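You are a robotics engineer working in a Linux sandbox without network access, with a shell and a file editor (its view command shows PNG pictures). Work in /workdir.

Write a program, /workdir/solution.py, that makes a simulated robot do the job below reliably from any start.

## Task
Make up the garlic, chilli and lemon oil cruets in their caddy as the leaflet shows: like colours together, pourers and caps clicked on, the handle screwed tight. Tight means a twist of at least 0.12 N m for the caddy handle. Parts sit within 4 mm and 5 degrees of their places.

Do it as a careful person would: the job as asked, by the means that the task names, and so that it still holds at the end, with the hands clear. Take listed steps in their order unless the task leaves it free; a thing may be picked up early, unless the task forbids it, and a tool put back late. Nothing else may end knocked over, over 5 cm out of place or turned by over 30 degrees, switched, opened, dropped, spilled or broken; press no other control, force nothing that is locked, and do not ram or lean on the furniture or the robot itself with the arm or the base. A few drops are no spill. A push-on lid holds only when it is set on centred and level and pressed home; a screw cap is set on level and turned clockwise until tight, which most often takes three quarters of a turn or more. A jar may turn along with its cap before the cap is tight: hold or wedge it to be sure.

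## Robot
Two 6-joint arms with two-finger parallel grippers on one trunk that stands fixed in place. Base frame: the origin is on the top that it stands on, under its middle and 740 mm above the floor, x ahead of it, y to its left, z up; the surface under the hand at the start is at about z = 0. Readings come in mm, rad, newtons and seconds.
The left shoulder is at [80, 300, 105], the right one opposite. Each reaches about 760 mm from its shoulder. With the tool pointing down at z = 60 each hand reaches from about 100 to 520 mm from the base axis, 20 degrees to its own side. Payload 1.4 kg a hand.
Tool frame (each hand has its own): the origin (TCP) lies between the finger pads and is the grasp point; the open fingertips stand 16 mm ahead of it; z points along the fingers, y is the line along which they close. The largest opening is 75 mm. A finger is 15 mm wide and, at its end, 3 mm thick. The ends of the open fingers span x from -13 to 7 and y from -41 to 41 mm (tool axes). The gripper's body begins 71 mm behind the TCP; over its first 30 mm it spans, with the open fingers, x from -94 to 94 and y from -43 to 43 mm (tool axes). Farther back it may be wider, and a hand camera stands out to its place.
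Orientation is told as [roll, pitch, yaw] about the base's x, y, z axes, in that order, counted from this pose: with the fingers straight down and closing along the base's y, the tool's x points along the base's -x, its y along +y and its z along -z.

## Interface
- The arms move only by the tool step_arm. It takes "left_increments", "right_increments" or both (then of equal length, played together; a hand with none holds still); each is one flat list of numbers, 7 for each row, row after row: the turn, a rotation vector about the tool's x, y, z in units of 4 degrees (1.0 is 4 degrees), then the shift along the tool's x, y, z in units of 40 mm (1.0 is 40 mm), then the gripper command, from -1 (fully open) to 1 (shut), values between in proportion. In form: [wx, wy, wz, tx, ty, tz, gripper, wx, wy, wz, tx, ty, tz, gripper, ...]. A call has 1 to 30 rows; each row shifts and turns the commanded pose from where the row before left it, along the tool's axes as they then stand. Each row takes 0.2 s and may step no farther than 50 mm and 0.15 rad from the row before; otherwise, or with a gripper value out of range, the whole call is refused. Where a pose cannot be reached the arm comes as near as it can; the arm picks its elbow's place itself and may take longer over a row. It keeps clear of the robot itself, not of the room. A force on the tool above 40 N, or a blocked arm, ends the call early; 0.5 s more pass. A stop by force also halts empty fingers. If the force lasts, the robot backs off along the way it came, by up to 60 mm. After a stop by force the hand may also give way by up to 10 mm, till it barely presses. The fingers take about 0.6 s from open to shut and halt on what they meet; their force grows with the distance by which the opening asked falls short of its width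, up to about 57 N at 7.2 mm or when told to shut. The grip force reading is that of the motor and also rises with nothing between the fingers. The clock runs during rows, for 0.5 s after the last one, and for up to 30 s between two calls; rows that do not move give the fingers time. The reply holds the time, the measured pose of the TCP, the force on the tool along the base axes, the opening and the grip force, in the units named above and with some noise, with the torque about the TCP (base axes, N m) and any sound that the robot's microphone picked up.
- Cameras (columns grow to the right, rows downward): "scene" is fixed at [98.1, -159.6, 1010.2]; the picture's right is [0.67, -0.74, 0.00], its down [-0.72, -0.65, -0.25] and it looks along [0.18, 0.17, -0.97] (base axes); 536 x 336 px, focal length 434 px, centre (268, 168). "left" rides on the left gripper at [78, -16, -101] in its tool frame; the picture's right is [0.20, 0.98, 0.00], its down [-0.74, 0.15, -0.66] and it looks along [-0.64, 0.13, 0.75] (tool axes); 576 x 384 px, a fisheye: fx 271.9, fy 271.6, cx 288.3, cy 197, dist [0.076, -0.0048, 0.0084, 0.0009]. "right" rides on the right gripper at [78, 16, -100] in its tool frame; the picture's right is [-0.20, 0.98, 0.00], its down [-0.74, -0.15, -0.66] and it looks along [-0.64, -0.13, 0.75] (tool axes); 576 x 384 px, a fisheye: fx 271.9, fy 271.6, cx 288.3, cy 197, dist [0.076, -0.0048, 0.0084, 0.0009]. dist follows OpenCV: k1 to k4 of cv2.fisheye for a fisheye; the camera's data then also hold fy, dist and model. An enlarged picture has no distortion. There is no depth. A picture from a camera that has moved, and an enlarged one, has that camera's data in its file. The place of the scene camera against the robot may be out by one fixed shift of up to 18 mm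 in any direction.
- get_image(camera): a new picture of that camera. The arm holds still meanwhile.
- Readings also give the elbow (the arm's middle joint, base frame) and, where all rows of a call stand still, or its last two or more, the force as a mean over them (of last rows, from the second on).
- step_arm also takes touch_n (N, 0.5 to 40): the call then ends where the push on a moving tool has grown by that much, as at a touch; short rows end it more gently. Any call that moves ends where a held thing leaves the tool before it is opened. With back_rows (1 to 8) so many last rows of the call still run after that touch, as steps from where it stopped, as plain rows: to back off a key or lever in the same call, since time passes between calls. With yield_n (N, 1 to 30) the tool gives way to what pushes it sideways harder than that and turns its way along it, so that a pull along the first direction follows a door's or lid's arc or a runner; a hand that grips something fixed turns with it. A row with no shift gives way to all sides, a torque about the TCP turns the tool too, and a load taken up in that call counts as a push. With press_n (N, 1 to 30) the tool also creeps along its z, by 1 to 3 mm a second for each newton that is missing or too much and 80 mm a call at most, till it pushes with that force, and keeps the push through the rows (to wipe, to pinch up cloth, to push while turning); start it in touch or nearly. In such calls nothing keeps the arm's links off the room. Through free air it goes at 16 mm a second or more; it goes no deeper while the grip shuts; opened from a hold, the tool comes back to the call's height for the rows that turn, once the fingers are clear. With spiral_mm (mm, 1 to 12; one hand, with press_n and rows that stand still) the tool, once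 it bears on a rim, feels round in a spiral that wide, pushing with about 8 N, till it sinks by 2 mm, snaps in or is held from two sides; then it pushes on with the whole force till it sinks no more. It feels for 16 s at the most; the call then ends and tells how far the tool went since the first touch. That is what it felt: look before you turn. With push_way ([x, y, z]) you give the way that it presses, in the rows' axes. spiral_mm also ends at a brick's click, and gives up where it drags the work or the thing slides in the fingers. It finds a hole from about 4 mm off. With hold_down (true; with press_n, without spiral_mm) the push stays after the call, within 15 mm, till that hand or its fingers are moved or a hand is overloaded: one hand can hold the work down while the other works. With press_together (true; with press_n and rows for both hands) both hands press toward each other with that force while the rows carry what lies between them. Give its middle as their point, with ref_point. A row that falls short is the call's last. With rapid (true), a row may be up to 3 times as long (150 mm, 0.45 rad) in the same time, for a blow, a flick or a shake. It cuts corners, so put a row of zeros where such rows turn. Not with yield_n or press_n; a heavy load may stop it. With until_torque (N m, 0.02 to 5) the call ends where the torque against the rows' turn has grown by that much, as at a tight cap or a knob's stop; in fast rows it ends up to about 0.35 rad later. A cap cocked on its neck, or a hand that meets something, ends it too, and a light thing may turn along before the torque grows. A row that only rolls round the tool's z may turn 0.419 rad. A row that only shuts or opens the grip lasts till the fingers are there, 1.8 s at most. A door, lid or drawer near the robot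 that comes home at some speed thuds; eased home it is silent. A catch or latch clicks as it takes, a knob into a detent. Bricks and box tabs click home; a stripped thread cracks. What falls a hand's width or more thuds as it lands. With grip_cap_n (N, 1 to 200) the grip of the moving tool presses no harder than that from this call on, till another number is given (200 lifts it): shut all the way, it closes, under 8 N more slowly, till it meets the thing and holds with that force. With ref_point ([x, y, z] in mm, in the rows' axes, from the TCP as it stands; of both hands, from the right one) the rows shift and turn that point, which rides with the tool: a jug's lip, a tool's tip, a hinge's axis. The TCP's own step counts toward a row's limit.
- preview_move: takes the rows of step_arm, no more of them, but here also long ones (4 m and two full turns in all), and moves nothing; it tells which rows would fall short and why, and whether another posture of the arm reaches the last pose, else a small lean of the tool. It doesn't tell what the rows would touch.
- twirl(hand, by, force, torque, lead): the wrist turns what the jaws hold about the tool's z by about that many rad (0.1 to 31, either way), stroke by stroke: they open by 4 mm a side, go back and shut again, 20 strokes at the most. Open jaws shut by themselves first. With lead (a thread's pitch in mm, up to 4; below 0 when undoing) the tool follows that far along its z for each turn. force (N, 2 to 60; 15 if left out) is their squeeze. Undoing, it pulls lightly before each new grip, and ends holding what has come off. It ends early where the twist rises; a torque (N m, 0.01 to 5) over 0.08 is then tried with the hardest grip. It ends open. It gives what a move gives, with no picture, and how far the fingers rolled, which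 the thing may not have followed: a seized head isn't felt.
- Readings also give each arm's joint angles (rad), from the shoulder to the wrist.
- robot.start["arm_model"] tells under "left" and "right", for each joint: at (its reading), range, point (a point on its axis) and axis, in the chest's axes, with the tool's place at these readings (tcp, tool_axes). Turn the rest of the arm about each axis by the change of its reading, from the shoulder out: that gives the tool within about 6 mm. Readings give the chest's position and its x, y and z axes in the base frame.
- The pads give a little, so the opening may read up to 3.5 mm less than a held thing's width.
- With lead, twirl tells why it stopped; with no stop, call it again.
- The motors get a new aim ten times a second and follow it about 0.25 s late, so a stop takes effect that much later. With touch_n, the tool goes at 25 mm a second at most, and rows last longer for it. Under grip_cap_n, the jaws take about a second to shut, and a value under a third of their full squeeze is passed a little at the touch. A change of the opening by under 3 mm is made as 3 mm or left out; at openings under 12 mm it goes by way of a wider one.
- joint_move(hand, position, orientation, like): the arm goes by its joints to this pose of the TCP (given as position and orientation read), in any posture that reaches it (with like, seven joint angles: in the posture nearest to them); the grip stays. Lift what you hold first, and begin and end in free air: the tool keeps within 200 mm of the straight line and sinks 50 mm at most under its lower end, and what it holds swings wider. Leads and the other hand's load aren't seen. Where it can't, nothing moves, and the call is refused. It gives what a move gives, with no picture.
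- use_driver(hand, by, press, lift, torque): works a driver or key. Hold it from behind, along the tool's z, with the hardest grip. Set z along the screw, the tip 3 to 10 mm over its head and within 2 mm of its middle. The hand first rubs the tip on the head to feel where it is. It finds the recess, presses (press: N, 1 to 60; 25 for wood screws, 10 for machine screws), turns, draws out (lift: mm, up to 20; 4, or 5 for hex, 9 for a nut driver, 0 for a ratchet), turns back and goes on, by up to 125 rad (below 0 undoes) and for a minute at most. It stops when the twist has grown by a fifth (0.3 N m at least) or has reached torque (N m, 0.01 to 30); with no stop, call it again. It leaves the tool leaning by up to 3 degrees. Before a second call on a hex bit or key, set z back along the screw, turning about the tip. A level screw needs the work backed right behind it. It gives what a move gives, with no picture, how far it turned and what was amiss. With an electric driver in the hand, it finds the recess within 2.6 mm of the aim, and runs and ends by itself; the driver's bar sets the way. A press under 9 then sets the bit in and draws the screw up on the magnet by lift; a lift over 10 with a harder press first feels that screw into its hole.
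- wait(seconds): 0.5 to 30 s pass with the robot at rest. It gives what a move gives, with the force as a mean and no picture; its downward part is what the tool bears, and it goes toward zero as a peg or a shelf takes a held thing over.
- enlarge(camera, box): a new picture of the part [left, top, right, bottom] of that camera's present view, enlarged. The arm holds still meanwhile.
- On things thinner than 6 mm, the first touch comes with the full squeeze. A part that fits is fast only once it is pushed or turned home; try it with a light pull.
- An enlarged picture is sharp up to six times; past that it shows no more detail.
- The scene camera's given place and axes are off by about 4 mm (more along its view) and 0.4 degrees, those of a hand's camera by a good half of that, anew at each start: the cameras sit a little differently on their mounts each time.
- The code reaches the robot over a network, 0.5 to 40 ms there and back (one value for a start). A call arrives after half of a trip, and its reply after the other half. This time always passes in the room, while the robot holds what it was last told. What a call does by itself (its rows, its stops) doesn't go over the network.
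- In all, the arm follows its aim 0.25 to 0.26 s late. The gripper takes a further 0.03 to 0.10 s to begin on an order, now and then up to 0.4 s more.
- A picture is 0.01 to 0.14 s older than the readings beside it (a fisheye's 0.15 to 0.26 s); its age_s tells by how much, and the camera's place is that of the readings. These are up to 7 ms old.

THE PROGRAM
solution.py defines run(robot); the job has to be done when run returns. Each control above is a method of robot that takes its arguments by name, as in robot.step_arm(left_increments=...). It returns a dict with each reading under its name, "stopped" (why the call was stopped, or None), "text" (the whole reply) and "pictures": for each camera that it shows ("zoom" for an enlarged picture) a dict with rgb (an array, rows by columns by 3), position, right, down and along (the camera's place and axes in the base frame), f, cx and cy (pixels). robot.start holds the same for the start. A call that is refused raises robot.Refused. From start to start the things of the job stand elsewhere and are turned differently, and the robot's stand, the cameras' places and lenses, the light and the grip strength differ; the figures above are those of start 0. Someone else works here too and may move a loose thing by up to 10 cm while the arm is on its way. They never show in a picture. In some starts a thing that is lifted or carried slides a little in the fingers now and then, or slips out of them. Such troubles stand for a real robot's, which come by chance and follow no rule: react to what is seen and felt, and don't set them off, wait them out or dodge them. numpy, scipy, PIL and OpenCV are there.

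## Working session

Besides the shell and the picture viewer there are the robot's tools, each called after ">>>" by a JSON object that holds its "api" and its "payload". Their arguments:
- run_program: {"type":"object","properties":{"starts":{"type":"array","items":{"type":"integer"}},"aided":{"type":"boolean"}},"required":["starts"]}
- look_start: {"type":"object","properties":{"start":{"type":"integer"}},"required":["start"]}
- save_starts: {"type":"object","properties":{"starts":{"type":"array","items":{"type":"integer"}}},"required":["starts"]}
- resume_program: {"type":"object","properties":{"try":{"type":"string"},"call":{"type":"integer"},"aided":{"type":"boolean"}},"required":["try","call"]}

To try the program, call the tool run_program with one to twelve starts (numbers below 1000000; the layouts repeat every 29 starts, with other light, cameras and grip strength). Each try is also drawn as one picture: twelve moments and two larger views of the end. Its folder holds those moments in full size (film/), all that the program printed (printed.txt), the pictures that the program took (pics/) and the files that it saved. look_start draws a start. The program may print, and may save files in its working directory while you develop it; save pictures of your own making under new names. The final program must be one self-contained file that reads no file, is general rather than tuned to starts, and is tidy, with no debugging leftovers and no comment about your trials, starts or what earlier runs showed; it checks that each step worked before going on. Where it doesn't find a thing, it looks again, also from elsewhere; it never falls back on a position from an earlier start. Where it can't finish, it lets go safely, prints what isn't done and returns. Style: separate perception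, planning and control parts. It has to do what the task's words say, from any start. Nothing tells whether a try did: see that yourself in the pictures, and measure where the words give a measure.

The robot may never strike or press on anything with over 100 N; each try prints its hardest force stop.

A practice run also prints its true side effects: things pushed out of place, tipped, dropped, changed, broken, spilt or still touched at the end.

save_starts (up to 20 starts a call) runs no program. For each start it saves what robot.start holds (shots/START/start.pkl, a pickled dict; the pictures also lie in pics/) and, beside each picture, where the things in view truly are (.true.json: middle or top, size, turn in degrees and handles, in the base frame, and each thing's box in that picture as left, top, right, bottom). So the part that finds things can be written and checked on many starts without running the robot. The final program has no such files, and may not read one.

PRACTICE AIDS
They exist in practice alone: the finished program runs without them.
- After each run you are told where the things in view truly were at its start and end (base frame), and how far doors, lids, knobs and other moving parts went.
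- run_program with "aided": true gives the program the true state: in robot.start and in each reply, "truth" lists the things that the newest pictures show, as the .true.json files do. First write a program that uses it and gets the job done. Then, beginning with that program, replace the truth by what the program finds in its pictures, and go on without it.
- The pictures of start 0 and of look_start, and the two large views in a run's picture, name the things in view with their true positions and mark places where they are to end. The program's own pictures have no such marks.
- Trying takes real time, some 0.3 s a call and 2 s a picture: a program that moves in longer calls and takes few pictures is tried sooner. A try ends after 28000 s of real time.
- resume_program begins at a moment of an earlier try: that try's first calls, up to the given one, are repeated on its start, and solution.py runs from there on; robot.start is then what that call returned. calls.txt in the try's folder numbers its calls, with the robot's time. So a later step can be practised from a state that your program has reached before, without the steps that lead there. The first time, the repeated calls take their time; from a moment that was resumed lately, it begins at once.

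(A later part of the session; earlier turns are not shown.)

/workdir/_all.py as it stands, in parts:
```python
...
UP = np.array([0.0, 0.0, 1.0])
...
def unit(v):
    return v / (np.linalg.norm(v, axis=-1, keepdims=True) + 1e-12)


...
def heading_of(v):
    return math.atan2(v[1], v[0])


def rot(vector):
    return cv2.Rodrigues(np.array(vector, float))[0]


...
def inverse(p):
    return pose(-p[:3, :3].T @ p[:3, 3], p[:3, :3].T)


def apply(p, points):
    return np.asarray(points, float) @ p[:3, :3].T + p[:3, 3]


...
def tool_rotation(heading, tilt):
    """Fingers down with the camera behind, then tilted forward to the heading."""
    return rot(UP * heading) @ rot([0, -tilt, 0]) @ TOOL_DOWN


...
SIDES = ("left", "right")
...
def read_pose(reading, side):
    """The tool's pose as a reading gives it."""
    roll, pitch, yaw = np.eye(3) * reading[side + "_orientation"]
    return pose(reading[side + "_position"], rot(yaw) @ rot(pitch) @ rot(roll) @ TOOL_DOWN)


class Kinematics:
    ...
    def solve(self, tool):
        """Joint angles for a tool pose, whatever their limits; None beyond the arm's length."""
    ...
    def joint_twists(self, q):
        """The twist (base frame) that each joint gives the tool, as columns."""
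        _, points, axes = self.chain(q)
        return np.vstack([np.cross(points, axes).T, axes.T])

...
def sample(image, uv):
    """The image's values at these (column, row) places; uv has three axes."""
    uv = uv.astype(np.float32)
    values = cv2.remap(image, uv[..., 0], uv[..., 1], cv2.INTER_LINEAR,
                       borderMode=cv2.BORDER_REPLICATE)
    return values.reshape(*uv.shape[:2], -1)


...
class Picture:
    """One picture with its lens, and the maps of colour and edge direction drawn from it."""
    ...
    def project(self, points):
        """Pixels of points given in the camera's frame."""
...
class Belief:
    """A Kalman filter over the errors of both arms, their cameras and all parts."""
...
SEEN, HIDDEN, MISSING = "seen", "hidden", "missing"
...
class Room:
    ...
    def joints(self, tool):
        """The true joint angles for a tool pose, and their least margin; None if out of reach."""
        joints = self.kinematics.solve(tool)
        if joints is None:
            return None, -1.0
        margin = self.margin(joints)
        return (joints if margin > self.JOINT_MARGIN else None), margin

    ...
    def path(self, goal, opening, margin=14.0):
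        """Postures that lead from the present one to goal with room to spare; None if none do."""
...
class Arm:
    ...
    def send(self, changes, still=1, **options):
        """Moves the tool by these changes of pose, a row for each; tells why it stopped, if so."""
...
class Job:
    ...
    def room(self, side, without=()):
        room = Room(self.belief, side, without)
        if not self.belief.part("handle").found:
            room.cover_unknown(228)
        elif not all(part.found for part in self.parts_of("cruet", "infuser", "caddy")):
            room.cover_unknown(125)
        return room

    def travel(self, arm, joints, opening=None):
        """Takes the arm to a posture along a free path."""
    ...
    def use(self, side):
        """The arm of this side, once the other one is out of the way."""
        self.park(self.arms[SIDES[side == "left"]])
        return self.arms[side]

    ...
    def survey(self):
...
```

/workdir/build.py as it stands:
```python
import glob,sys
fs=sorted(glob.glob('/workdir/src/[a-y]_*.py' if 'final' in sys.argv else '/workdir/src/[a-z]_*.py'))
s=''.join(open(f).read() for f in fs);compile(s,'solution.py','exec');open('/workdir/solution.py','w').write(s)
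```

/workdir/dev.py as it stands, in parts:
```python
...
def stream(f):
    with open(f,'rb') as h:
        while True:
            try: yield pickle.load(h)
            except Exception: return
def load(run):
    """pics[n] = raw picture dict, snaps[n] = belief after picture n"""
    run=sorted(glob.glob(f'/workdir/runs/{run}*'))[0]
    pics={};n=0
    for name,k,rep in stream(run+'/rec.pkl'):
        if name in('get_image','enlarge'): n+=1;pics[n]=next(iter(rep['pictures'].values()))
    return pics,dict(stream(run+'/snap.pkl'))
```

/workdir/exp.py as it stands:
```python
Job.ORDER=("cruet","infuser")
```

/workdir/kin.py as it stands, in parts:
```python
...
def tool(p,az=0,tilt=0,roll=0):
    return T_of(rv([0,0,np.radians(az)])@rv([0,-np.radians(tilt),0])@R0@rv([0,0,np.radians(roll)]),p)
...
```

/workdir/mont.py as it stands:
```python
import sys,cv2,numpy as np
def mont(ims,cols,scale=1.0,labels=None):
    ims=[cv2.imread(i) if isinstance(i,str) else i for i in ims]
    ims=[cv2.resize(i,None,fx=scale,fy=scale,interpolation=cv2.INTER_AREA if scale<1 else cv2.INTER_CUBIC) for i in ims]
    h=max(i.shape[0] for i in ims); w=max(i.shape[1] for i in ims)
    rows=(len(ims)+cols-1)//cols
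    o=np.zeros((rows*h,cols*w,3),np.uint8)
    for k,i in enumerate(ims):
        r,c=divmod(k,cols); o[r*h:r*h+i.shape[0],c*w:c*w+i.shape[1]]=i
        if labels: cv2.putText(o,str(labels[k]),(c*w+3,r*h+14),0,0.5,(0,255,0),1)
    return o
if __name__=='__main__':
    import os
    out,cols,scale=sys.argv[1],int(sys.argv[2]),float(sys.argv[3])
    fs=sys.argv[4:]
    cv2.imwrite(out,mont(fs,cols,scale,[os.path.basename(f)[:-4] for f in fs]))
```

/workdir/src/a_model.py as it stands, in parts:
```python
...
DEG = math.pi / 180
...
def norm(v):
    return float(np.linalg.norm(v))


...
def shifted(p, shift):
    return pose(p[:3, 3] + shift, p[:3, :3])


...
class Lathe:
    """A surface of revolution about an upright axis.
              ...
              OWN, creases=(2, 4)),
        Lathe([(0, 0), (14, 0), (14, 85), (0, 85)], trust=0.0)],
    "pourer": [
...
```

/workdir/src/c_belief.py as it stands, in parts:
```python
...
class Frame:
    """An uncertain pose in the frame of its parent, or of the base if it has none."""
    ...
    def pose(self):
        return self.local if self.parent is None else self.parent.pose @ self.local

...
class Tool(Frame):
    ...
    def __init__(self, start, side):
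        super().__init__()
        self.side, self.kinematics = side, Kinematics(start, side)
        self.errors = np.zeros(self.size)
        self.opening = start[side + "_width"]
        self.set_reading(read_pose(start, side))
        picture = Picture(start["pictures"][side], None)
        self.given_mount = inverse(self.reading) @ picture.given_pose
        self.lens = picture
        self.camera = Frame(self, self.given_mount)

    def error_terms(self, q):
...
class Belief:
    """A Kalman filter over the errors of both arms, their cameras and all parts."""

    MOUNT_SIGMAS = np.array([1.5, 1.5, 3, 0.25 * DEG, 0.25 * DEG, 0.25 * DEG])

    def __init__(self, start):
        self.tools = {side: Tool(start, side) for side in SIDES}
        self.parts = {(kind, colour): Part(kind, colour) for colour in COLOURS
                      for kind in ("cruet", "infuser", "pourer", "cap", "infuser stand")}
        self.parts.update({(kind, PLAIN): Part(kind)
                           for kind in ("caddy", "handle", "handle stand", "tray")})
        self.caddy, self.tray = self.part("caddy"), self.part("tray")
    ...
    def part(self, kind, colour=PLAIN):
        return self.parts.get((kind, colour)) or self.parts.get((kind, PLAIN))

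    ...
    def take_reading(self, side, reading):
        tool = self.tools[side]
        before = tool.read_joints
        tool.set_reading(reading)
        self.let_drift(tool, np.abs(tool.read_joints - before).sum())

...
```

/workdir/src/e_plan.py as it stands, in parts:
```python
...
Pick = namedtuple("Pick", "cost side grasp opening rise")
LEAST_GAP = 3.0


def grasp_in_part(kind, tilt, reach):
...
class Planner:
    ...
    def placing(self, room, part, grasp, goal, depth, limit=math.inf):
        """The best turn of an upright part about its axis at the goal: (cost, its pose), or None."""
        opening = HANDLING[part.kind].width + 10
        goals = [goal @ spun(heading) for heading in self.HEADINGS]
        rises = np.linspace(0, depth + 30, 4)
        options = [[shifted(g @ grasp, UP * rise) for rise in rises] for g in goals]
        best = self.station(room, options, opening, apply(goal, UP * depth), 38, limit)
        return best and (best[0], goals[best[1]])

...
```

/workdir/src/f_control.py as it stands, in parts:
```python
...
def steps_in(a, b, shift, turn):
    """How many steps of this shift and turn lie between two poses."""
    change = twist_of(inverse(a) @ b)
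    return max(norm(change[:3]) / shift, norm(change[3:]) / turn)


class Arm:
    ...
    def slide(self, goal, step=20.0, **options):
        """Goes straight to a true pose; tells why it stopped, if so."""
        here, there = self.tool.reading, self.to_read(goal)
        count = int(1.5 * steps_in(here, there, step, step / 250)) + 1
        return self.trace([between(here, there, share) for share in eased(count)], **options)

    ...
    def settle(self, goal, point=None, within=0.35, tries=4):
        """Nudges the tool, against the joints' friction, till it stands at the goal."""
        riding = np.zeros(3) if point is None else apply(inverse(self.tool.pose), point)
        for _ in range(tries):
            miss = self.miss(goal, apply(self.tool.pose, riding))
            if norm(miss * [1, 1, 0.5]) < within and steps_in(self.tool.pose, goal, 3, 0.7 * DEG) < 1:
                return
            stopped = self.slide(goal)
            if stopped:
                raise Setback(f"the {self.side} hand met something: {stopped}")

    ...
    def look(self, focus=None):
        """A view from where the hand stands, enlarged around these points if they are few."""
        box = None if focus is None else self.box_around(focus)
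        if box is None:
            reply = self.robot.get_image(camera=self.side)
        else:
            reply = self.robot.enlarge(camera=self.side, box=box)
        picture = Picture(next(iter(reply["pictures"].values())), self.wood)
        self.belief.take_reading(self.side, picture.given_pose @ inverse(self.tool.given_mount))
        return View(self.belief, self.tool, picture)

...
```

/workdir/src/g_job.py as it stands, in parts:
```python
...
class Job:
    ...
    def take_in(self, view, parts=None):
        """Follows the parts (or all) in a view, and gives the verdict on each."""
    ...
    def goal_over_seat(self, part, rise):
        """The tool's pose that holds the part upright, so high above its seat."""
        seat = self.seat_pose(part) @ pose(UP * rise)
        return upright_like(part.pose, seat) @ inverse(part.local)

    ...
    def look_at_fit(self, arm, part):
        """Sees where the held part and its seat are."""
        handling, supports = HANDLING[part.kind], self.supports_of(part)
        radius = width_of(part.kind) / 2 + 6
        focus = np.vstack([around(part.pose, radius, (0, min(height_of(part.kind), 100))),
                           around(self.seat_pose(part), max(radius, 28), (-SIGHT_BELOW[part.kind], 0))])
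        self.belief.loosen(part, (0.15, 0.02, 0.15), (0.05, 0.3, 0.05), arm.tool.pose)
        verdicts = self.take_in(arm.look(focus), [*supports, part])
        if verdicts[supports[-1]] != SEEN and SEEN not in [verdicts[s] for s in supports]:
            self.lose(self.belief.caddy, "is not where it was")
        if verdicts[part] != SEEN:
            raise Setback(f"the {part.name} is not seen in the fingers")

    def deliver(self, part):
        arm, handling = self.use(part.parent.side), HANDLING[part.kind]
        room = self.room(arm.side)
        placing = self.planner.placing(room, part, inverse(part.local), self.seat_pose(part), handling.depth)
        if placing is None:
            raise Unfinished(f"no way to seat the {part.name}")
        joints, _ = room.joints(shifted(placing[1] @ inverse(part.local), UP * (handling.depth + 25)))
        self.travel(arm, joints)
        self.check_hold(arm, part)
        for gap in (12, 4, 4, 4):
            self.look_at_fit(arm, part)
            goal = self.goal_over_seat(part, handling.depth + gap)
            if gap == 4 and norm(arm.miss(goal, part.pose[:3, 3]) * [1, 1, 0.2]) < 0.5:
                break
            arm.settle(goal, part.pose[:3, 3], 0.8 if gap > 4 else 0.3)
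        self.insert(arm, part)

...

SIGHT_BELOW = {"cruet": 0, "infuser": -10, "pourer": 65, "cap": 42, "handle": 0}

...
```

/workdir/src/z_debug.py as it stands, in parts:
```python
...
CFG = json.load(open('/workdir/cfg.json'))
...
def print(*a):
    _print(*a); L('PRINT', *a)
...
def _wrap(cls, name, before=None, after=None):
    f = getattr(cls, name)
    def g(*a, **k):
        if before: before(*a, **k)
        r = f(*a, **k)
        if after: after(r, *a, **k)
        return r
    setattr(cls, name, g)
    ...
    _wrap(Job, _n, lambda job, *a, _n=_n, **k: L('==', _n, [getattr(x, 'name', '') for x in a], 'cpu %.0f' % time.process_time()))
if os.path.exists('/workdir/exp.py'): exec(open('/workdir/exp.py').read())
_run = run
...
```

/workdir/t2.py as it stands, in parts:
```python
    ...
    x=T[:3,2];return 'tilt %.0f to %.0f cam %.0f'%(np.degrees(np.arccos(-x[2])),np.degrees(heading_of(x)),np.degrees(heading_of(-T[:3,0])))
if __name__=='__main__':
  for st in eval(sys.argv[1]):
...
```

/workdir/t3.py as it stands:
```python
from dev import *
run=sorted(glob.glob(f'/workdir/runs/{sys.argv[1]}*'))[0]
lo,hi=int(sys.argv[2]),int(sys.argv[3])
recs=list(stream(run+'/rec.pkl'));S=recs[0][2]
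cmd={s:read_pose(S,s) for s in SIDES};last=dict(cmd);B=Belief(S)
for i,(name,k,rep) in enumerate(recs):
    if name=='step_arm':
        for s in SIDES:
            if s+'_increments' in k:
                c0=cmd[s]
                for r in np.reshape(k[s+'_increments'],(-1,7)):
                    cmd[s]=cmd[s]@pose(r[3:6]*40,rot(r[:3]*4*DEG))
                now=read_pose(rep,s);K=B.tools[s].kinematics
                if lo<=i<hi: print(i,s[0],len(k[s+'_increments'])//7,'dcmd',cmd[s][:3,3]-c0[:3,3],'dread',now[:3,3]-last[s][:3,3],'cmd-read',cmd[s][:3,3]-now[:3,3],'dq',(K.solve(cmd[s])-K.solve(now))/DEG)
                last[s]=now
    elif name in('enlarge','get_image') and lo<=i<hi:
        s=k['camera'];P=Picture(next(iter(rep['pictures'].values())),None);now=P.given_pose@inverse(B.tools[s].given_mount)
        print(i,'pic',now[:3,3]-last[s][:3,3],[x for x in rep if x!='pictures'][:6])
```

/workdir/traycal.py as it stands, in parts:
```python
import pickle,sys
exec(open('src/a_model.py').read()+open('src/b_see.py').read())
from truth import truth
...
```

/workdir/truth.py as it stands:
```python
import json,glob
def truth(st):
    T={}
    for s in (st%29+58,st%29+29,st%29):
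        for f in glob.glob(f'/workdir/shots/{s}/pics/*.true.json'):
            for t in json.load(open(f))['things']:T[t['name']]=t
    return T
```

View /workdir/view/a.png

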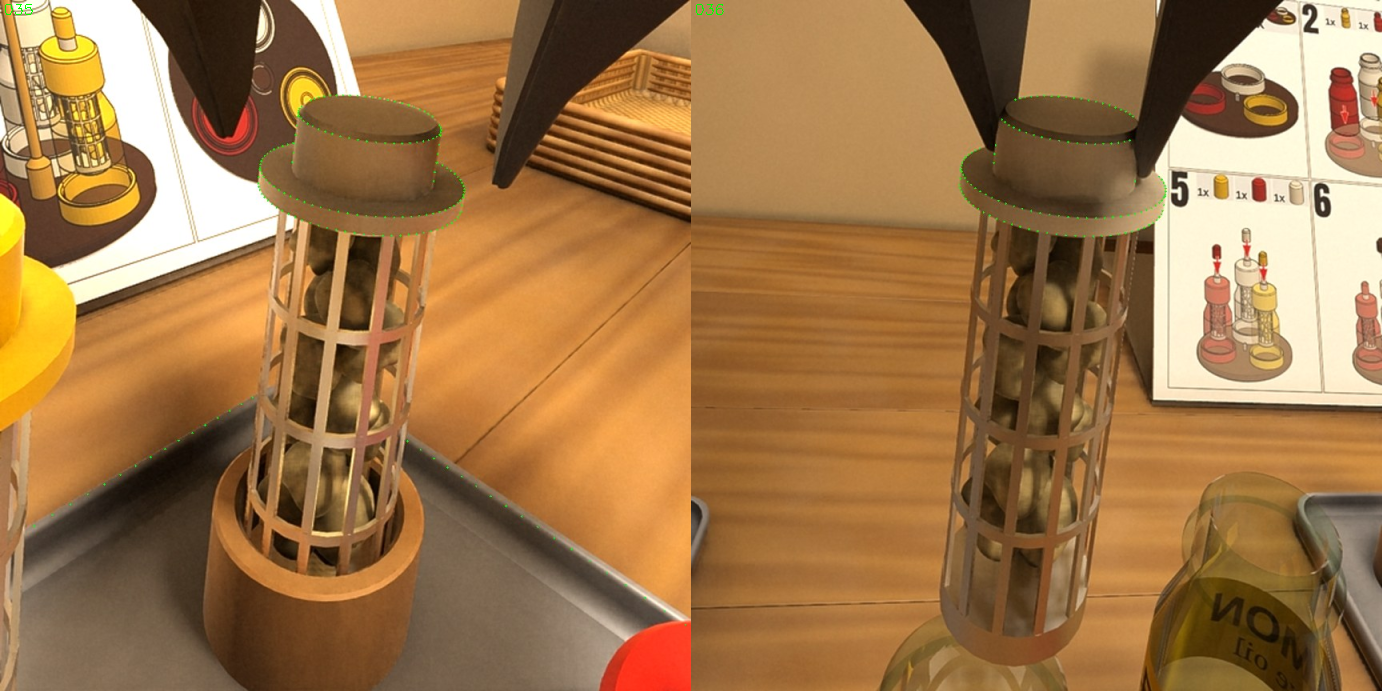

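```bash
cd /workdir && cat > unroll.py <<'E'
from dev import *
def side(pic,cam,W,r0,r1,z0,z1,k=8,gain=None,front=0):
    """resample the plane through the part's axis that faces the camera (front>0: shift plane toward the camera)"""
    P=Picture(pic,None);eye=(inverse(W)@cam)[:3,3];f=unit(eye*[1,1,0]);u=np.cross(UP,f)
    a,z=np.meshgrid(np.arange(r0,r1,1/k),np.arange(z1,z0,-1/k))
    pts=a[...,None]*u+z[...,None]*UP+(np.sqrt(np.maximum(front**2-a**2,0)))[...,None]*f
    uv=P.project(apply(inverse(cam)@W,pts));rgb=pic['rgb'];g=gain or min(2.5,130/np.mean(rgb[...,1]))
    im=np.clip(sample(rgb.astype(np.float32),uv)[...,::-1]*g,0,255).astype(np.uint8).copy()
    for zz in range(int(np.ceil(z0/5))*5,int(z1),5):
        y=int((z1-zz)*k);cv2.line(im,(0,y),(12 if zz%10 else 20,y),(0,255,0),1);cv2.line(im,(im.shape[1]//2-5,y),(im.shape[1]//2+5,y),(0,255,0),1)
        if zz%10==0:cv2.putText(im,str(zz),(22,y+4),0,.4,(0,255,0),1)
    for rr in range(int(np.ceil(r0/5))*5,int(r1),5):
        x=int((rr-r0)*k);cv2.line(im,(x,im.shape[0]-10),(x,im.shape[0]),(0,255,0),1)
    return im
if __name__=='__main__':
    pics,sn=load(sys.argv[1]);ims=[]
    for spec in sys.argv[2:]:
        n,name,*v=spec.split(',');n=int(n);v=list(map(float,v))
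        ims.append(side(pics[n],sn[n]['camera'],sn[n]['parts'][name],-v[0],v[0],v[1],v[2],v[3],front=v[4]))
    cv2.imwrite('view/a.png',mont(ims,len(ims)))
E
python3 unroll.py 013 "35,white infuser,24,-5,102,7,14" "36,white infuser,24,-5,102,7,14" "36,white infuser,24,-5,102,7,0"
```

```text
(no output)
```

View /workdir/view/a.png

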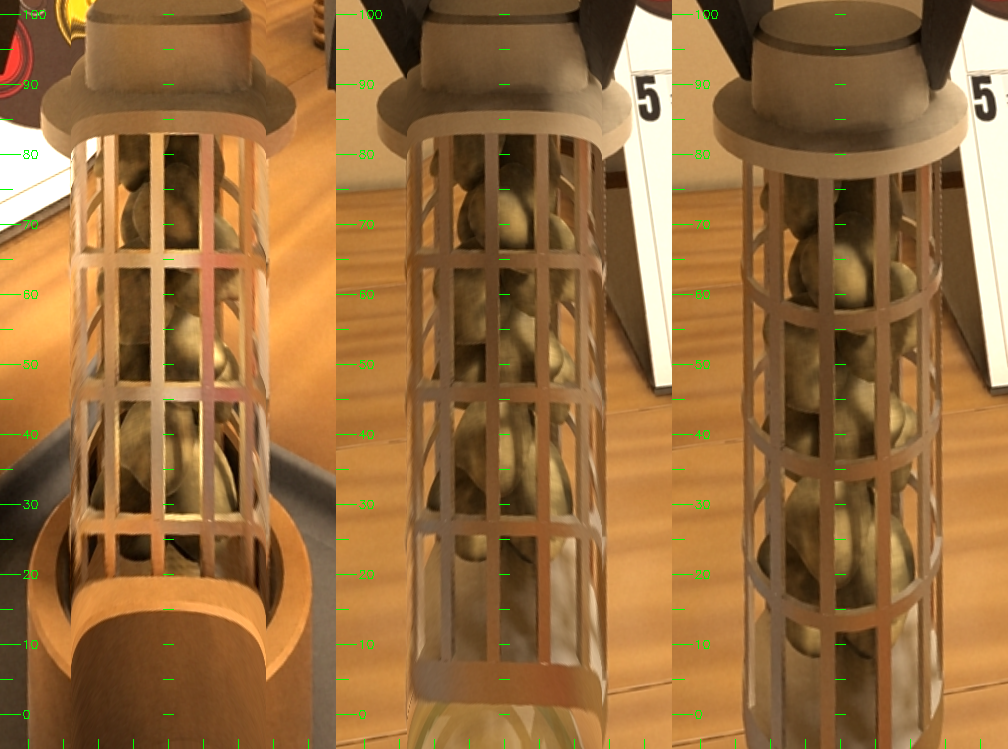

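```bash
cd /workdir
python3 - <<'E'
def sub(p,a,b):
    s=open(p).read(); assert a in s,(p,a); open(p,'w').write(s.replace(a,b))
sub('src/a_model.py','''        Lathe([(0, 0), (14, 0), (14, 85), (0, 85)], trust=0.0)],''','''        Lathe([(0, 0), (10, 0), *[(14, z) for z in (5, 7.5, 26, 28, 45, 47, 64, 66, 85)], (0, 85)],
              creases=range(3, 10), trust=0.25)],''')
sub('src/c_belief.py','''        picture = Picture(start["pictures"][side], None)
        self.given_mount = inverse(self.reading) @ picture.given_pose
        self.lens = picture
        self.camera = Frame(self, self.given_mount)
''','''        self.lens = Picture(start["pictures"][side], None)
        self.camera = Frame(self, inverse(self.reading) @ self.lens.given_pose)
''')
sub('src/c_belief.py','MOUNT_SIGMAS = np.array([1.5, 1.5, 3,','MOUNT_SIGMAS = np.array([2, 2, 3,')
sub('src/f_control.py','''        self.belief.take_reading(self.side, picture.given_pose @ inverse(self.tool.given_mount))
''','')
sub('src/f_control.py','''        for _ in range(tries):
            miss = self.miss(goal, apply(self.tool.pose, riding))
            if norm(miss * [1, 1, 0.5]) < within and steps_in(self.tool.pose, goal, 3, 0.7 * DEG) < 1:
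                return
            stopped = self.slide(goal)
''','''        for _ in range(tries):
            miss = self.miss(goal, apply(self.tool.pose, riding))
            square = steps_in(self.tool.pose, goal, math.inf, 0.8 * DEG) < 1
            if square and norm(miss * [1, 1, 0.4]) < within:
                return
            stopped = self.slide(shifted(self.tool.pose, miss) if square else goal)
''')
sub('src/e_plan.py','rises = np.linspace(0, depth + 30, 4)','rises = np.linspace(0, depth + HOVER, 4)')
sub('src/e_plan.py','LEAST_GAP = 3.0\n','LEAST_GAP = 3.0\nHOVER = 16.0\n')
sub('src/g_job.py','UP * (handling.depth + 25)))','UP * (handling.depth + HOVER)))')
sub('src/g_job.py','''        for gap in (12, 4, 4, 4):
            self.look_at_fit(arm, part)
            goal = self.goal_over_seat(part, handling.depth + gap)
            if gap == 4 and norm(arm.miss(goal, part.pose[:3, 3]) * [1, 1, 0.2]) < 0.5:
                break
            arm.settle(goal, part.pose[:3, 3], 0.8 if gap > 4 else 0.3)
''','''        self.take_in(arm.look())
        for gap in (8, 4, 4, 4):
            arm.settle(self.goal_over_seat(part, handling.depth + gap), part.pose[:3, 3],
                       1.5 if gap > 4 else 0.35)
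            self.look_at_fit(arm, part)
            goal = self.goal_over_seat(part, handling.depth + gap)
            if gap == 4 and norm(arm.miss(goal, part.pose[:3, 3]) * [1, 1, 0.2]) < 0.6:
                break
''')
sub('src/g_job.py','''        if verdicts[supports[-1]] != SEEN and SEEN not in [verdicts[s] for s in supports]:
''','''        of_supports = [verdicts[support] for support in supports]
        if MISSING in of_supports and SEEN not in of_supports:
''')
sub('src/g_job.py','"infuser": -10,','"infuser": -45,')
E
echo 'Job.ORDER=("cruet","infuser","pourer","cap")' > exp.py; python3 build.py; sed -i 's/B.tools\[s\].given_mount/B.tools[s].camera.local/' t3.py
```

```text
(no output)
```

>>> {"api": "run_program", "payload": {"starts": [1], "aided": true}}

```text
start 1: the program ran to its end; ended at 332 s after 262 calls; force stops 0; side effects: oc garlic pourer is still touched; picture: runs/014_start1/film.png
truly, at the start (base frame, mm): cruet caddy middle [251.0, 138.0, 15.0], turned -3.0 degrees; garlic oil cruet middle [258.0, 337.0, 62.0], turned -90.0 degrees; garlic infuser middle [390.0, -180.0, 54.0], turned -90.0 degrees; chilli oil cruet middle [370.0, 337.0, 62.0], turned -90.0 degrees; chilli infuser middle [390.0, -30.0, 54.0], turned -90.0 degrees; lemon oil cruet middle [280.0, 435.0, 62.0], turned -90.0 degrees; lemon infuser middle [390.0, -105.0, 54.0], turned -90.0 degrees; white pourer middle [312.0, -105.0, 33.0], turned -90.0 degrees; white spout cap middle [246.0, -35.0, 15.0], turned -90.0 degrees; red pourer middle [312.0, -183.0, 33.0], turned -90.0 degrees; red spout cap middle [246.0, -105.0, 15.0], turned -90.0 degrees; yellow pourer middle [312.0, -27.0, 33.0], turned -90.0 degrees; yellow spout cap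 middle [248.0, -149.0, 12.0], turned -61.0 degrees; caddy handle middle [385.0, 435.0, 114.0], turned -90.0 degrees; cruet tray middle [320.0, 385.0, 13.0], turned -90.0 degrees; pourer tray middle [320.0, -105.0, 13.0], turned -90.0 degrees
truly, at the end (base frame, mm): cruet caddy middle [250.0, 139.0, 15.0], turned -2.0 degrees; garlic oil cruet middle [232.0, 203.0, 90.0], turned -139.0 degrees; garlic infuser middle [238.0, 203.0, 111.0], turned -36.0 degrees; chilli oil cruet middle [203.0, 114.0, 72.0], turned -137.0 degrees; chilli infuser middle [203.0, 113.0, 94.0], turned -92.0 degrees; lemon oil cruet middle [293.0, 111.0, 72.0], turned -154.0 degrees; lemon infuser middle [294.0, 110.0, 94.0], turned -78.0 degrees; white pourer middle [247.0, 201.0, 164.0], turned -51.0 degrees; white spout cap middle [246.0, -35.0, 15.0], turned -90.0 degrees; red pourer middle [312.0, -183.0, 33.0], turned -90.0 degrees; red spout cap middle [246.0, -105.0, 15.0], turned -90.0 degrees; yellow pourer middle [312.0, -27.0, 33.0], turned -90.0 degrees; yellow spout cap middle [251.0, -150.0, 11.0], turned -24.0 degrees; caddy handle middle [385.0, 435.0, 114.0], turned -90.0 degrees; cruet tray middle [320.0, 385.0, 13.0], turned -90.0 degrees; pourer tray middle [320.0, -105.0, 13.0], turned -90.0 degrees
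Trying again: the white pourer is not seen in the fingers
Trying again: the left arm did not get through: None
Trying again: the left arm did not get through: None
Trying again: the white pourer is not seen in the fingers
Trying again: the left arm did not get through: None
Trying again: the left arm did not get through: None
Trying again: the white pourer is not seen in the fingers
Trying again: the left arm did not get through: None
Not done: the white pourer is not in its place
calls 262 pics 79 cpu 42
```

```bash
cd /workdir && cat > lg.sh <<'E'
#!/bin/bash
# lg.sh run 'from pattern' lines [grep filter]
f=$(ls -d runs/$1* | head -1)/log.txt
sed -n "/$2/,\$p" $f | grep -E "${4:-.}" | sed -E "s/\{'camera': '([lr])[a-z]*', 'box': /\1 /; s/, / /g; s/ +/ /g" | cut -c1-${W:-170} | head -$3
E
chmod +x lg.sh; ./lg.sh 014 "== deliver \['white infuser" 32; echo ...; ./lg.sh 014 "== deliver \['white pourer" 36
```

```text
== deliver ['white infuser'] cpu 24
#118 step l n=22 t=169.7 p=[251.1 186.7 256.2] F=[1.3 -0.7 0.9] M=[0.04 0.03 0.01] w=23.3 
#119 PIC 36 {'camera': 'left'}
 white pourer seen m0.83 t1.41 s1 v0.65; d [ 2.86 1.48 -0.08] at [ 307.2 -106.1 32.9] lean 0.1 true [ 312 -105 33] 0
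 red pourer seen m0.89 t0.88 s0 v0.81; d [-0.02 -0.12 -0.15] at [ 307.4 -184.2 33. ] lean 0.1 true [ 312 -183 33] 0
 yellow pourer seen m0.88 t0.86 s0 v0.38; d [ 0.01 -0.14 -0.07] at [307.1 -27.7 32.9] lean 0.1 true [312 -27 33] 0
 yellow cruet seen m0.68 t0.53 s2 v0.33; m0.70 t0.53 s0 v0.33; d [ 0.1 -0.72 -0.64] at [289.2 109.2 72. ] lean 0.2 true [294 109 72] 0
 white infuser seen m0.83 t0.33 s0 v0.86; d [ 0.06 -0.26 -0.16] at [250.2 187. 194.5] lean 1.0 true [255 187 194] 1
 red infuser seen m0.81 t0.79 s0 v0.92; d [ 0.04 0.06 -0.03] at [384.8 -30.4 53.4] lean 0.1 true [390 -30 54] 0
 yellow infuser seen m0.73 t0.80 s0 v0.93; d [ 0.01 -0.05 -0.04] at [ 385.2 -105.5 53.5] lean 0.0 true [ 390 -105 54] 0
 handle seen m0.89 t1.00 s0 v0.91; d [-0.36 0.23 0.2 ] at [380.5 435.3 113.9] lean 0.1 true [385 435 114] 0
 tray seen m0.95 t1.00 s0 v0.33; d [-0. 0.04 0.01] at [ 315.4 -107.3 5.2] lean 0.1 true [ 320 -105 13] 0
#120 step l n=2 t=170.9 p=[249.1 192.8 248.6] F=[-0.8 -0.8 0.4] M=[0.02 0.03 0.03] w=23.3 
#121 step l n=2 t=171.8 p=[248.7 190.4 248.2] F=[-0.6 0.1 -0.8] M=[-0.03 -0.01 -0.01] w=23.3 
#122 PIC 37 l [195 0 399 204]}
 white infuser seen m0.88 t0.34 s1 v0.89; d [-0.06 0.09 0.12] at [248.5 191.3 186.4] lean 0.3 true [253 192 186] 0
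 REL white infuser off [-0.66 0.84 92.57] lean 0.3 sig [0.95 1.19 1.06]
#123 step l n=2 t=172.9 p=[249.3 191.0 245.2] F=[-0.1 -1.2 0.9] M=[0.06 0.03 0.03] w=23.3 
#124 step l n=2 t=173.8 p=[249.9 189.6 245.4] F=[0.7 0.3 -0.3] M=[0.02 0.01 0.0] w=23.3 
#125 step l n=2 t=174.8 p=[249.5 190.6 243.7] F=[0.6 -1.1 1.6] M=[0.03 0.04 0.05] w=23.3 
#126 step l n=2 t=175.7 p=[249.0 189.8 243.9] F=[0.4 -0.5 -0.8] M=[0.0 0.0 0.01] w=23.3 
#127 PIC 38 l [195 0 399 204]}
 white infuser seen m0.89 t0.34 s0 v0.89; d [-0.06 0.03 0.04] at [248.9 190.8 182.1] lean 0.2 true [254 191 181] 0
 REL white infuser off [-0.17 0.44 88.28] lean 0.3 sig [1.08 1.37 1.23]
== insert ['' 'white infuser'] cpu 25
#128 step l n=24 t=181.5 p=[248.8 188.1 156.5] F=[0.2 0.8 1.0] M=[0.04 0.07 0.0] w=23.3 {'touch_n': 10} 
#129 PIC 39 l [196 0 400 204]}
 caddy seen m0.66 t0.78 s0 v0.21; m0.71 t0.78 s1 v0.21; d [-0.14 -0.13 0.11] at [245.7 137.7 15.2] lean 0.1 true [251 138 15] 0
 white cruet seen m0.88 t0.34 s2 v0.69; d [-0.05 -0.18 0.18] at [248.8 190.4 71.9] lean 0.3 true [254 191 72] 0
 white infuser seen m0.87 t0.25 s0 v0.80; d [-0.19 0.07 0.07] at [249.5 189.1 94.2] lean 0.6 true [255 189 94] 1
 REL white infuser off [ 1.04 -1.59 0.27] lean 0.5 sig [0.4 0.53 0.37]
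== release ['' 'white infuser'] cpu 25
...
== deliver ['white pourer'] cpu 35
#208 step l n=18 t=278.1 p=[249.2 189.2 189.0] F=[0.4 -0.7 -0.3] M=[-0.01 -0.04 0.01] w=45.8 
#209 PIC 61 {'camera': 'left'}
 caddy seen m0.74 t0.83 s0 v0.43; d [0.07 0.17 0.03] at [245.7 137.5 15.2] lean 0.1 true [251 138 15] 0
 white pourer seen m0.92 t0.19 s0 v0.82; d [ 0.13 -0.21 -0.06] at [247. 189.4 190.7] lean 0.9 true [251 189 191] 1
 red pourer seen m0.94 t0.93 s0 v1.00; d [ 0.09 -0.05 -0.28] at [ 307.3 -184.5 33. ] lean 0.1 true [ 312 -183 33] 0
 yellow pourer seen m0.87 t0.71 s0 v0.90; d [ 0. -0. -0.] at [307.1 -27.9 33. ] lean 0.1 true [312 -27 33] 0
 white cruet seen m0.68 t0.27 s0 v0.77; m0.71 t0.27 s0 v0.77; d [0.1 0.11 0.07] at [248.9 190.3 72. ] lean 0.3 true [254 191 72] 0
 red cruet seen m0.61 t0.46 s0 v0.67; m0.63 t0.45 s0 v0.67; d [-0.05 0.04 0.06] at [199.3 113.5 71.8] lean 0.1 true [204 114 72] 0
 yellow cruet seen m0.68 t0.74 s1 v0.59; m0.76 t0.75 s0 v0.59; d [-0.12 -0.03 -0.05] at [289. 109. 72.1] lean 0.1 true [294 109 72] 0
 white infuser seen m0.64 t0.31 s0 v0.75; m0.66 t0.30 s0 v0.75; d [ 0. 0. -0.04] at [249.4 189.5 93.9] lean 0.5 true [255 190 94] 0
 red infuser seen m0.75 t0.83 s0 v0.94; d [ 0.06 -0.02 -0.19] at [199.6 112.9 93.9] lean 0.4 true [204 113 94] 0
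 yellow infuser seen m0.75 t0.96 s0 v0.45; d [-0.22 0.01 0.21] at [289.3 108.6 93.9] lean 0.3 true [294 108 94] 0
 red cap seen m0.91 t0.95 s0 v1.00; d [ 0.09 -0.06 0.06] at [ 241.2 -106.5 15. ] lean 0.0 true [ 246 -105 15] 0
 yellow cap seen m0.60 t0.76 s0 v0.88; m0.67 t0.86 s1 v0.93; d [0.09 0.08 0.2 ] at [ 245.9 -152.7 10.5] lean 90.1 true [ 251 -150 11] 90
 handle seen m0.72 t1.00 s0 v0.30; d [-0.09 0.03 0.02] at [380.6 435.1 113.8] lean 0.1 true [385 435 114] 0
 tray seen m0.97 t1.00 s0 v0.69; d [0. 0.01 0.01] at [ 315.3 -107.4 5.2] lean 0.2 true [ 320 -105 13] 0
#210 step l n=2 t=279.8 p=[250.3 191.5 177.7] F=[0.5 -1.2 -0.4] M=[0.0 0.01 -0.02] w=45.8 
#211 PIC 62 l [139 0 426 287]}
 caddy seen m0.76 t0.62 s0 v0.55; d [-0.16 0.32 0.01] at [245.6 137.6 15.2] lean 0.1 true [251 138 15] 0
 white cruet seen m0.78 t0.31 s0 v0.77; d [-0.04 0.09 0.08] at [248.9 190.3 72. ] lean 0.2 true [254 191 72] 0
 white pourer seen m0.95 t0.22 s0 v0.82; d [0.07 0.01 0.06] at [248.1 191.4 179.6] lean 0.7 true [253 192 180] 1
 REL white pourer off [-0.88 0.53 33.06] lean 0.5 sig [0.29 0.31 0.42]
#212 step l n=2 t=280.9 p=[251.5 191.4 174.5] F=[0.0 -0.7 0.2] M=[0.05 0.0 0.03] w=45.8 
#213 step l n=2 t=281.9 p=[251.1 191.0 174.4] F=[1.1 0.1 0.7] M=[0.0 0.0 -0.01] w=45.8 
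#214 PIC 63 l [139 0 427 288]}
 caddy seen m0.76 t0.63 s0 v0.55; d [-0.01 -0.34 0.14] at [245.6 137.5 15.2] lean 0.1 true [251 138 15] 0
 white cruet seen m0.78 t0.31 s0 v0.77; d [-0.07 0. 0.01] at [248.9 190.3 72. ] lean 0.2 true [254 191 72] 0
 white pourer seen m0.94 t0.22 s0 v0.82; d [0.02 0.01 0.02] at [249. 191.1 176.2] lean 0.6 true [254 192 176] 1
 REL white pourer off [ 0.09 0.3 29.67] lean 0.5 sig [0.25 0.28 0.37]
== insert ['' 'white pourer'] cpu 36
#215 step l n=9 t=284.5 p=[252.0 190.8 146.3] F=[0.7 -0.1 3.7] M=[0.07 0.05 0.01] w=45.8 {'touch_n': 10} 
#216 PIC 64 {'camera': 'left'}
#217 step l n=8 t=286.7 p=[277.6 174.8 140.8] F=[-3.02 0.99 16.69] M=[0.13 0.23 0.14] w=45.8 {'press_n': 30} heard: snap
#218 PIC 65 l [146 0 443 297]}
 caddy seen m0.54 t0.76 s2 v0.28; m0.63 t0.77 s5 v0.29; d [-1.41 2.18 -2.15] at [245.6 137.5 15.2] lean 0.1 true [251 138 15] 0
```

```bash
cd /workdir && ./lg.sh 014 "^#217" 8; python3 mont.py view/a.png 3 0.55 runs/014_start1/ov/037.jpg runs/014_start1/ov/063.jpg runs/014_start1/ov/065.jpg; python3 - <<'E'
from dev import *
r=list(stream('runs/014_start1/rec.pkl'))
print(r[217][1]); print(r[217][2]['text']); print(list(r[217][2]))
print(read_pose(r[215][2],'left'));print(read_pose(r[217][2],'left'))
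E
```

```text
#217 step l n=8 t=286.7 p=[277.6 174.8 140.8] F=[-3.02 0.99 16.69] M=[0.13 0.23 0.14] w=45.8 {'press_n': 30} heard: snap
#218 PIC 65 l [146 0 443 297]}
 caddy seen m0.54 t0.76 s2 v0.28; m0.63 t0.77 s5 v0.29; d [-1.41 2.18 -2.15] at [245.6 137.5 15.2] lean 0.1 true [251 138 15] 0
 white cruet missing m0.27 t0.33 s0 v0.66; m0.44 t0.18 s2 v0.65; d [0. 0. 0.] at [248.9 190.3 72. ] lean 0.2 true [266 184 75] 15
 white pourer missing m0.33 t0.35 s0 v0.52; m0.36 t0.31 s2 v0.56; d [0. 0. 0.] at [275.8 174.1 144.1] lean 11.1 true [283 174 148] 15
PRINT Trying again: the white pourer is not seen in the fingers
== deliver ['white pourer'] cpu 37
#219 step l n=8 t=289.4 p=[255.0 186.4 155.4] F=[4.7 -2.3 1.3] M=[-0.28 -0.23 -0.05] w=45.6 
{'left_increments': [0.0, 0.0, 0.0, 0.0, 0.0, 0.0, -0.01333, 0.0, 0.0, 0.0, 0.0, 0.0, 0.0, -0.01333, 0.0, 0.0, 0.0, 0.0, 0.0, 0.0, -0.01333, 0.0, 0.0, 0.0, 0.0, 0.0, 0.0, -0.01333, 0.0, 0.0, 0.0, 0.0, 0.0, 0.0, -0.01333, 0.0, 0.0, 0.0, 0.0, 0.0, 0.0, -0.01333, 0.0, 0.0, 0.0, 0.0, 0.0, 0.0, -0.01333, 0.0, 0.0, 0.0, 0.0, 0.0, 0.0, -0.01333], 'press_n': 30, 'push_way': [0.344, 0.0088, 0.9389]}
t: 286.7
left_position: [277.6, 174.8, 140.8]
left_orientation: [-0.003, -0.555, -0.564]
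left_ft_force: [-1.8, 0.5, 16.9]
left_mean force: [-3.02, 0.99, 16.69]
left_torque: [0.13, 0.23, 0.14]
left_width: 45.8
left_gripper_force: 41.7
left_joint angles: [0.51, -0.426, 0.0, 2.147, 0.866, 1.539, -0.045]
left_elbow: [-18.1, 342.9, 345.0]
right_position: [238.8, -383.4, 300.4]
right_orientation: [0.024, -0.641, -0.49]
right_ft_force: [0.3, 0.1, -0.7]
right_mean force: [0.13, 0.05, -0.07]
right_torque: [0.02, 0.0, -0.01]
right_width: 75.0
right_gripper_force: 0.1
right_joint angles: [-0.442, -0.44, 0.0, 1.482, 1.457, 1.576, 0.04]
right_elbow: [-24.0, -261.0, 344.1]
left joints allow a turn about the tool's z of: [2.094, -2.269]
chest position: [0.1, -0.2, 104.9]
chest axes: [[1.0, 0.0, 0.0001], [0.0, 1.0, 0.0001], [-0.0001, -0.0001, 1.0]]
heard: snap
['stopped', 'text', 't', 'left_position', 'left_orientation', 'left_ft_force', 'left_mean force', 'left_torque', 'left_width', 'left_gripper_force', 'left_joint angles', 'left_elbow', 'right_position', 'right_orientation', 'right_ft_force', 'right_mean force', 'right_torque', 'right_width', 'right_gripper_force', 'right_joint angles', 'right_elbow', "left joints allow a turn about the tool's z of", 'chest position', 'chest axes', 'heard', 'truth', 'pictures']
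[[ -0.78   0.54   0.31 252.  ]
 [  0.5    0.84  -0.2  190.8 ]
 [ -0.37   0.    -0.93 146.3 ]
 [  0.     0.     0.     1.  ]]
[[ -0.72   0.54   0.44 277.6 ]
 [  0.45   0.84  -0.28 174.8 ]
 [ -0.53  -0.    -0.85 140.8 ]
 [  0.     0.     0.     1.  ]]
```

View /workdir/view/a.png

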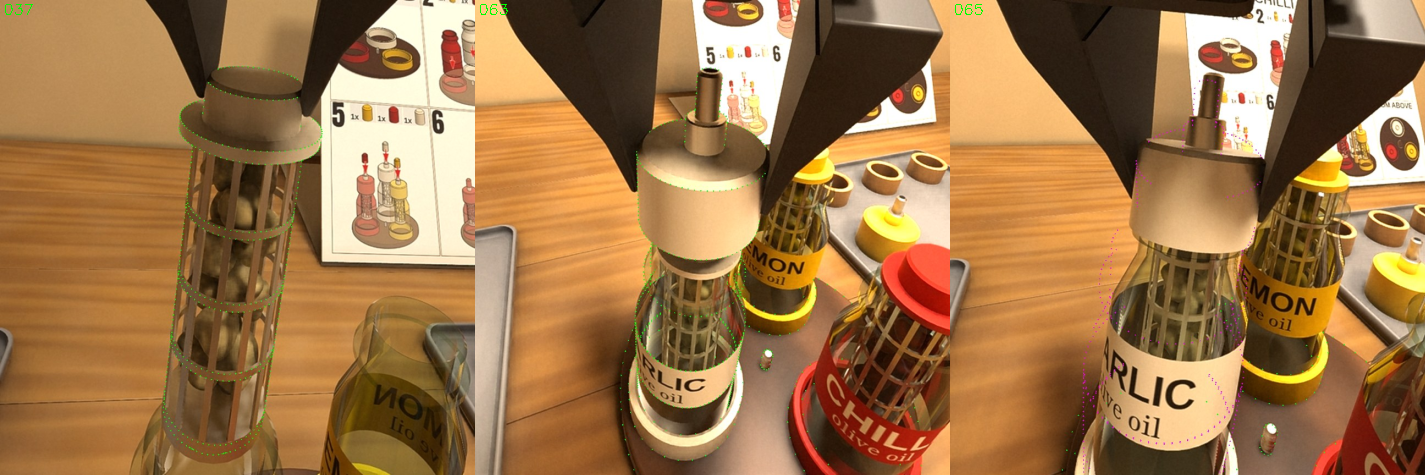

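```bash
cd /workdir && cat > t6.py <<'E'
from dev import *
for run in sys.argv[1:]:
    run,hi=run.split(':');hi=int(hi)
    run=sorted(glob.glob(f'/workdir/runs/{run}*'))[0]
    recs=list(stream(run+'/rec.pkl'));S=recs[0][2];B=Belief(S)
    for s in SIDES:
        cmd=read_pose(S,s);K=B.tools[s].kinematics;D=[];T=[]
        for i,(name,k,rep) in enumerate(recs[:hi]):
            if name=='step_arm' and s+'_increments' in k:
                for r in np.reshape(k[s+'_increments'],(-1,7)): cmd=cmd@pose(r[3:6]*40,rot(r[:3]*4*DEG))
                now=read_pose(rep,s);q=K.solve(now);J=K.joint_twists(q)
                F=np.array(rep[s+'_ft_force']);M=np.array(rep[s+'_torque'])*1000+np.cross(now[:3,3],F)
                D.append(K.solve(cmd)-q);T.append(-J.T@np.r_[F,M]/1000)
        D=np.array(D);T=np.array(T)
        if len(D)<20: continue
        for j in range(6):
            a=np.polyfit(D[:,j],T[:,j],1);print(run[-10:],s,j,'k %.1f  off %.2f  res %.3f  sd %.3f corr %.2f'%(a[0],a[1],np.std(T[:,j]-np.polyval(a,D[:,j])),T[:,j].std(),np.corrcoef(D[:,j],T[:,j])[0,1]))
E
python3 t6.py 014:216
```

```text
014_start1 left 0 k 1.5  off -0.03  res 0.201  sd 0.201 corr 0.04
014_start1 left 1 k -2.0  off -0.08  res 0.295  sd 0.295 corr -0.04
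014_start1 left 2 k 20.8  off 0.01  res 0.456  sd 0.495 corr 0.39
014_start1 left 3 k -10.0  off 0.01  res 0.341  sd 0.351 corr -0.23
014_start1 left 4 k -1.4  off 0.01  res 0.095  sd 0.095 corr -0.05
014_start1 left 5 k 1.1  off -0.00  res 0.039  sd 0.040 corr 0.12
```

```bash
cd /workdir && head -5 runs/014_start1/calls.txt && sed -n 215,218p runs/014_start1/calls.txt | cut -c1-200 && python3 - <<'E'
def sub(p,a,b):
    s=open(p).read(); assert a in s,(p,a); open(p,'w').write(s.replace(a,b))
sub('src/z_debug.py','''if os.path.exists('/workdir/exp.py')''','''class _P(pickle.Pickler):
    def persistent_id(s, o):
        if isinstance(o, Proxy): return 'robot'
        if isinstance(o, type) and globals().get(o.__name__) is o: return o.__name__
class _U(pickle.Unpickler):
    def persistent_load(s, n): return _N['robot'] if n == 'robot' else globals()[n]
def _save(job, *a, **k):
    for t in job.belief.tools.values(): t.lens.image = None
    with open(f"state_{_N['call']}.pkl", 'wb') as f: _P(f).dump(job)
for _n in ('make_up', 'insert', 'deliver'): _wrap(Job, _n, _save)
if CFG.get('resume'):
    def _init(job, robot):
        _N['robot'] = robot; _N['call'] = CFG['call']
        old = _U(open(f"/workdir/runs/{CFG['resume']}/state_{CFG['call']}.pkl", 'rb')).load()
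        job.__dict__.update(old.__dict__)
    Job.__init__ = _init; Job.survey = lambda job: None
    _mk = Job.make_up; Job.make_up = lambda job, part: None if part.seated else _mk(job, part)
if os.path.exists('/workdir/exp.py')''')
E
cat > exp.py <<'E'
def _go(job):
    job.survey();_save(job);out=[]
    for side,spot,tilts in (('left',(395,140),(10,35)),('right',(150,-60),(10,))):
      for tilt in tilts:
        arm=job.use(side);room=job.room(side);p=np.array([*spot,40.])
        if side=='right':p=np.array([400,80,40.])
        R=tool_rotation(heading_of(p-room.kinematics.base),tilt*DEG)
        job.travel(arm,room.joints(pose(p,R))[0],0)
        arm.slide(pose(p*[1,1,0]+UP*8,R),touch_n=4);arm.send([],still=3)
        out.append((side,None,arm.reply))
        for d in [(0,0,-3,0,0,0)]*5+[(-3,0,0,0,0,0),(-3,0,0,0,0,0),(3,0,0,0,0,0),(0,4,0,0,0,0),(0,-4,0,0,0,0),(0,-4,0,0,0,0),(0,4,0,0,0,0),(0,0,0,0,2,0),(0,0,0,0,-2,0),(0,0,0,2,0,0),(0,0,0,-2,0,0),(0,0,0,0,0,3),(0,0,0,0,0,-3),(3,0,0,0,0,0)]+[(0,0,3,0,0,0)]*6:
            Rr=arm.tool.reading[:3,:3];c=pose(Rr.T@d[:3],rot(Rr.T@d[3:]*DEG))
            arm.send([c],still=3);out.append((side,c,arm.reply))
        arm.slide(shifted(arm.tool.pose,UP*40))
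    pickle.dump(out,open('stiff.pkl','wb'))
Job.run=_go
E
python3 build.py
```

```text
1 2.9 s step_arm
2 5.7 s step_arm
3 8.8 s step_arm
4 13.4 s step_arm
5 13.4 s get_image
215 284.5 s step_arm
216 284.6 s get_image
217 286.7 s step_arm
218 286.8 s enlarge
```

>>> {"api": "run_program", "payload": {"starts": [1], "aided": true}}

```text
start 1: the program ran to its end; ended at 135 s after 76 calls; force stops 0; side effects: none; picture: runs/015_start1/film.png
truly, at the start (base frame, mm): cruet caddy middle [251.0, 138.0, 15.0], turned -3.0 degrees; garlic oil cruet middle [258.0, 337.0, 62.0], turned -90.0 degrees; garlic infuser middle [390.0, -180.0, 54.0], turned -90.0 degrees; chilli oil cruet middle [370.0, 337.0, 62.0], turned -90.0 degrees; chilli infuser middle [390.0, -30.0, 54.0], turned -90.0 degrees; lemon oil cruet middle [280.0, 435.0, 62.0], turned -90.0 degrees; lemon infuser middle [390.0, -105.0, 54.0], turned -90.0 degrees; white pourer middle [312.0, -105.0, 33.0], turned -90.0 degrees; white spout cap middle [246.0, -35.0, 15.0], turned -90.0 degrees; red pourer middle [312.0, -183.0, 33.0], turned -90.0 degrees; red spout cap middle [246.0, -105.0, 15.0], turned -90.0 degrees; yellow pourer middle [312.0, -27.0, 33.0], turned -90.0 degrees; yellow spout cap middle [248.0, -149.0, 12.0], turned -61.0 degrees; caddy handle middle [385.0, 435.0, 114.0], turned -90.0 degrees; cruet tray middle [320.0, 385.0, 13.0], turned -90.0 degrees; pourer tray middle [320.0, -105.0, 13.0], turned -90.0 degrees
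truly, at the end (base frame, mm): cruet caddy middle [251.0, 138.0, 15.0], turned -3.0 degrees; garlic oil cruet middle [258.0, 337.0, 62.0], turned -90.0 degrees; garlic infuser middle [390.0, -180.0, 54.0], turned -90.0 degrees; chilli oil cruet middle [370.0, 337.0, 62.0], turned -90.0 degrees; chilli infuser middle [390.0, -30.0, 54.0], turned -90.0 degrees; lemon oil cruet middle [280.0, 435.0, 62.0], turned -90.0 degrees; lemon infuser middle [390.0, -105.0, 54.0], turned -90.0 degrees; white pourer middle [312.0, -105.0, 33.0], turned -90.0 degrees; white spout cap middle [246.0, -35.0, 15.0], turned -90.0 degrees; red pourer middle [312.0, -183.0, 33.0], turned -90.0 degrees; red spout cap middle [246.0, -105.0, 15.0], turned -90.0 degrees; yellow pourer middle [312.0, -27.0, 33.0], turned -90.0 degrees; yellow spout cap middle [248.0, -149.0, 12.0], turned -61.0 degrees; caddy handle middle [385.0, 435.0, 114.0], turned -90.0 degrees; cruet tray middle [320.0, 385.0, 13.0], turned -90.0 degrees; dishcloth middle [114.0, -603.0, 13.0], its own corners [[255.0, -570.0, 1.0], [194.0, -715.0, 1.0], [-2.0, -598.0, 1.0], [50.0, -442.0, 1.0]], 41% lying open
Traceback (most recent call last):
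  File "solution.py", line 2096, in run
    _run(Proxy(robot))
    ~~~~^^^^^^^^^^^^^^
  File "solution.py", line 1983, in run
    Job(robot).run()
    ~~~~~~~~~~~~~~^^
  File "<string>", line 8, in _go
  File "solution.py", line 1711, in travel
    route = self.room(arm.side).path(joints, max(arm.asked, arm.tool.opening))
  File "solution.py", line 1324, in path
    ends = [(self.kinematics.chain(q)[0], self.gap(q, opening)) for q in (start, goal)]
             ~~~~~~~~~~~~~~~~~~~~~^^^
  File "solution.py", line 160, in chain
    frame = rot(UP * self.hand * q[0])
                                 ~^^^
TypeError: 'NoneType' object is not subscriptable

calls 76 pics 6 cpu 12
```

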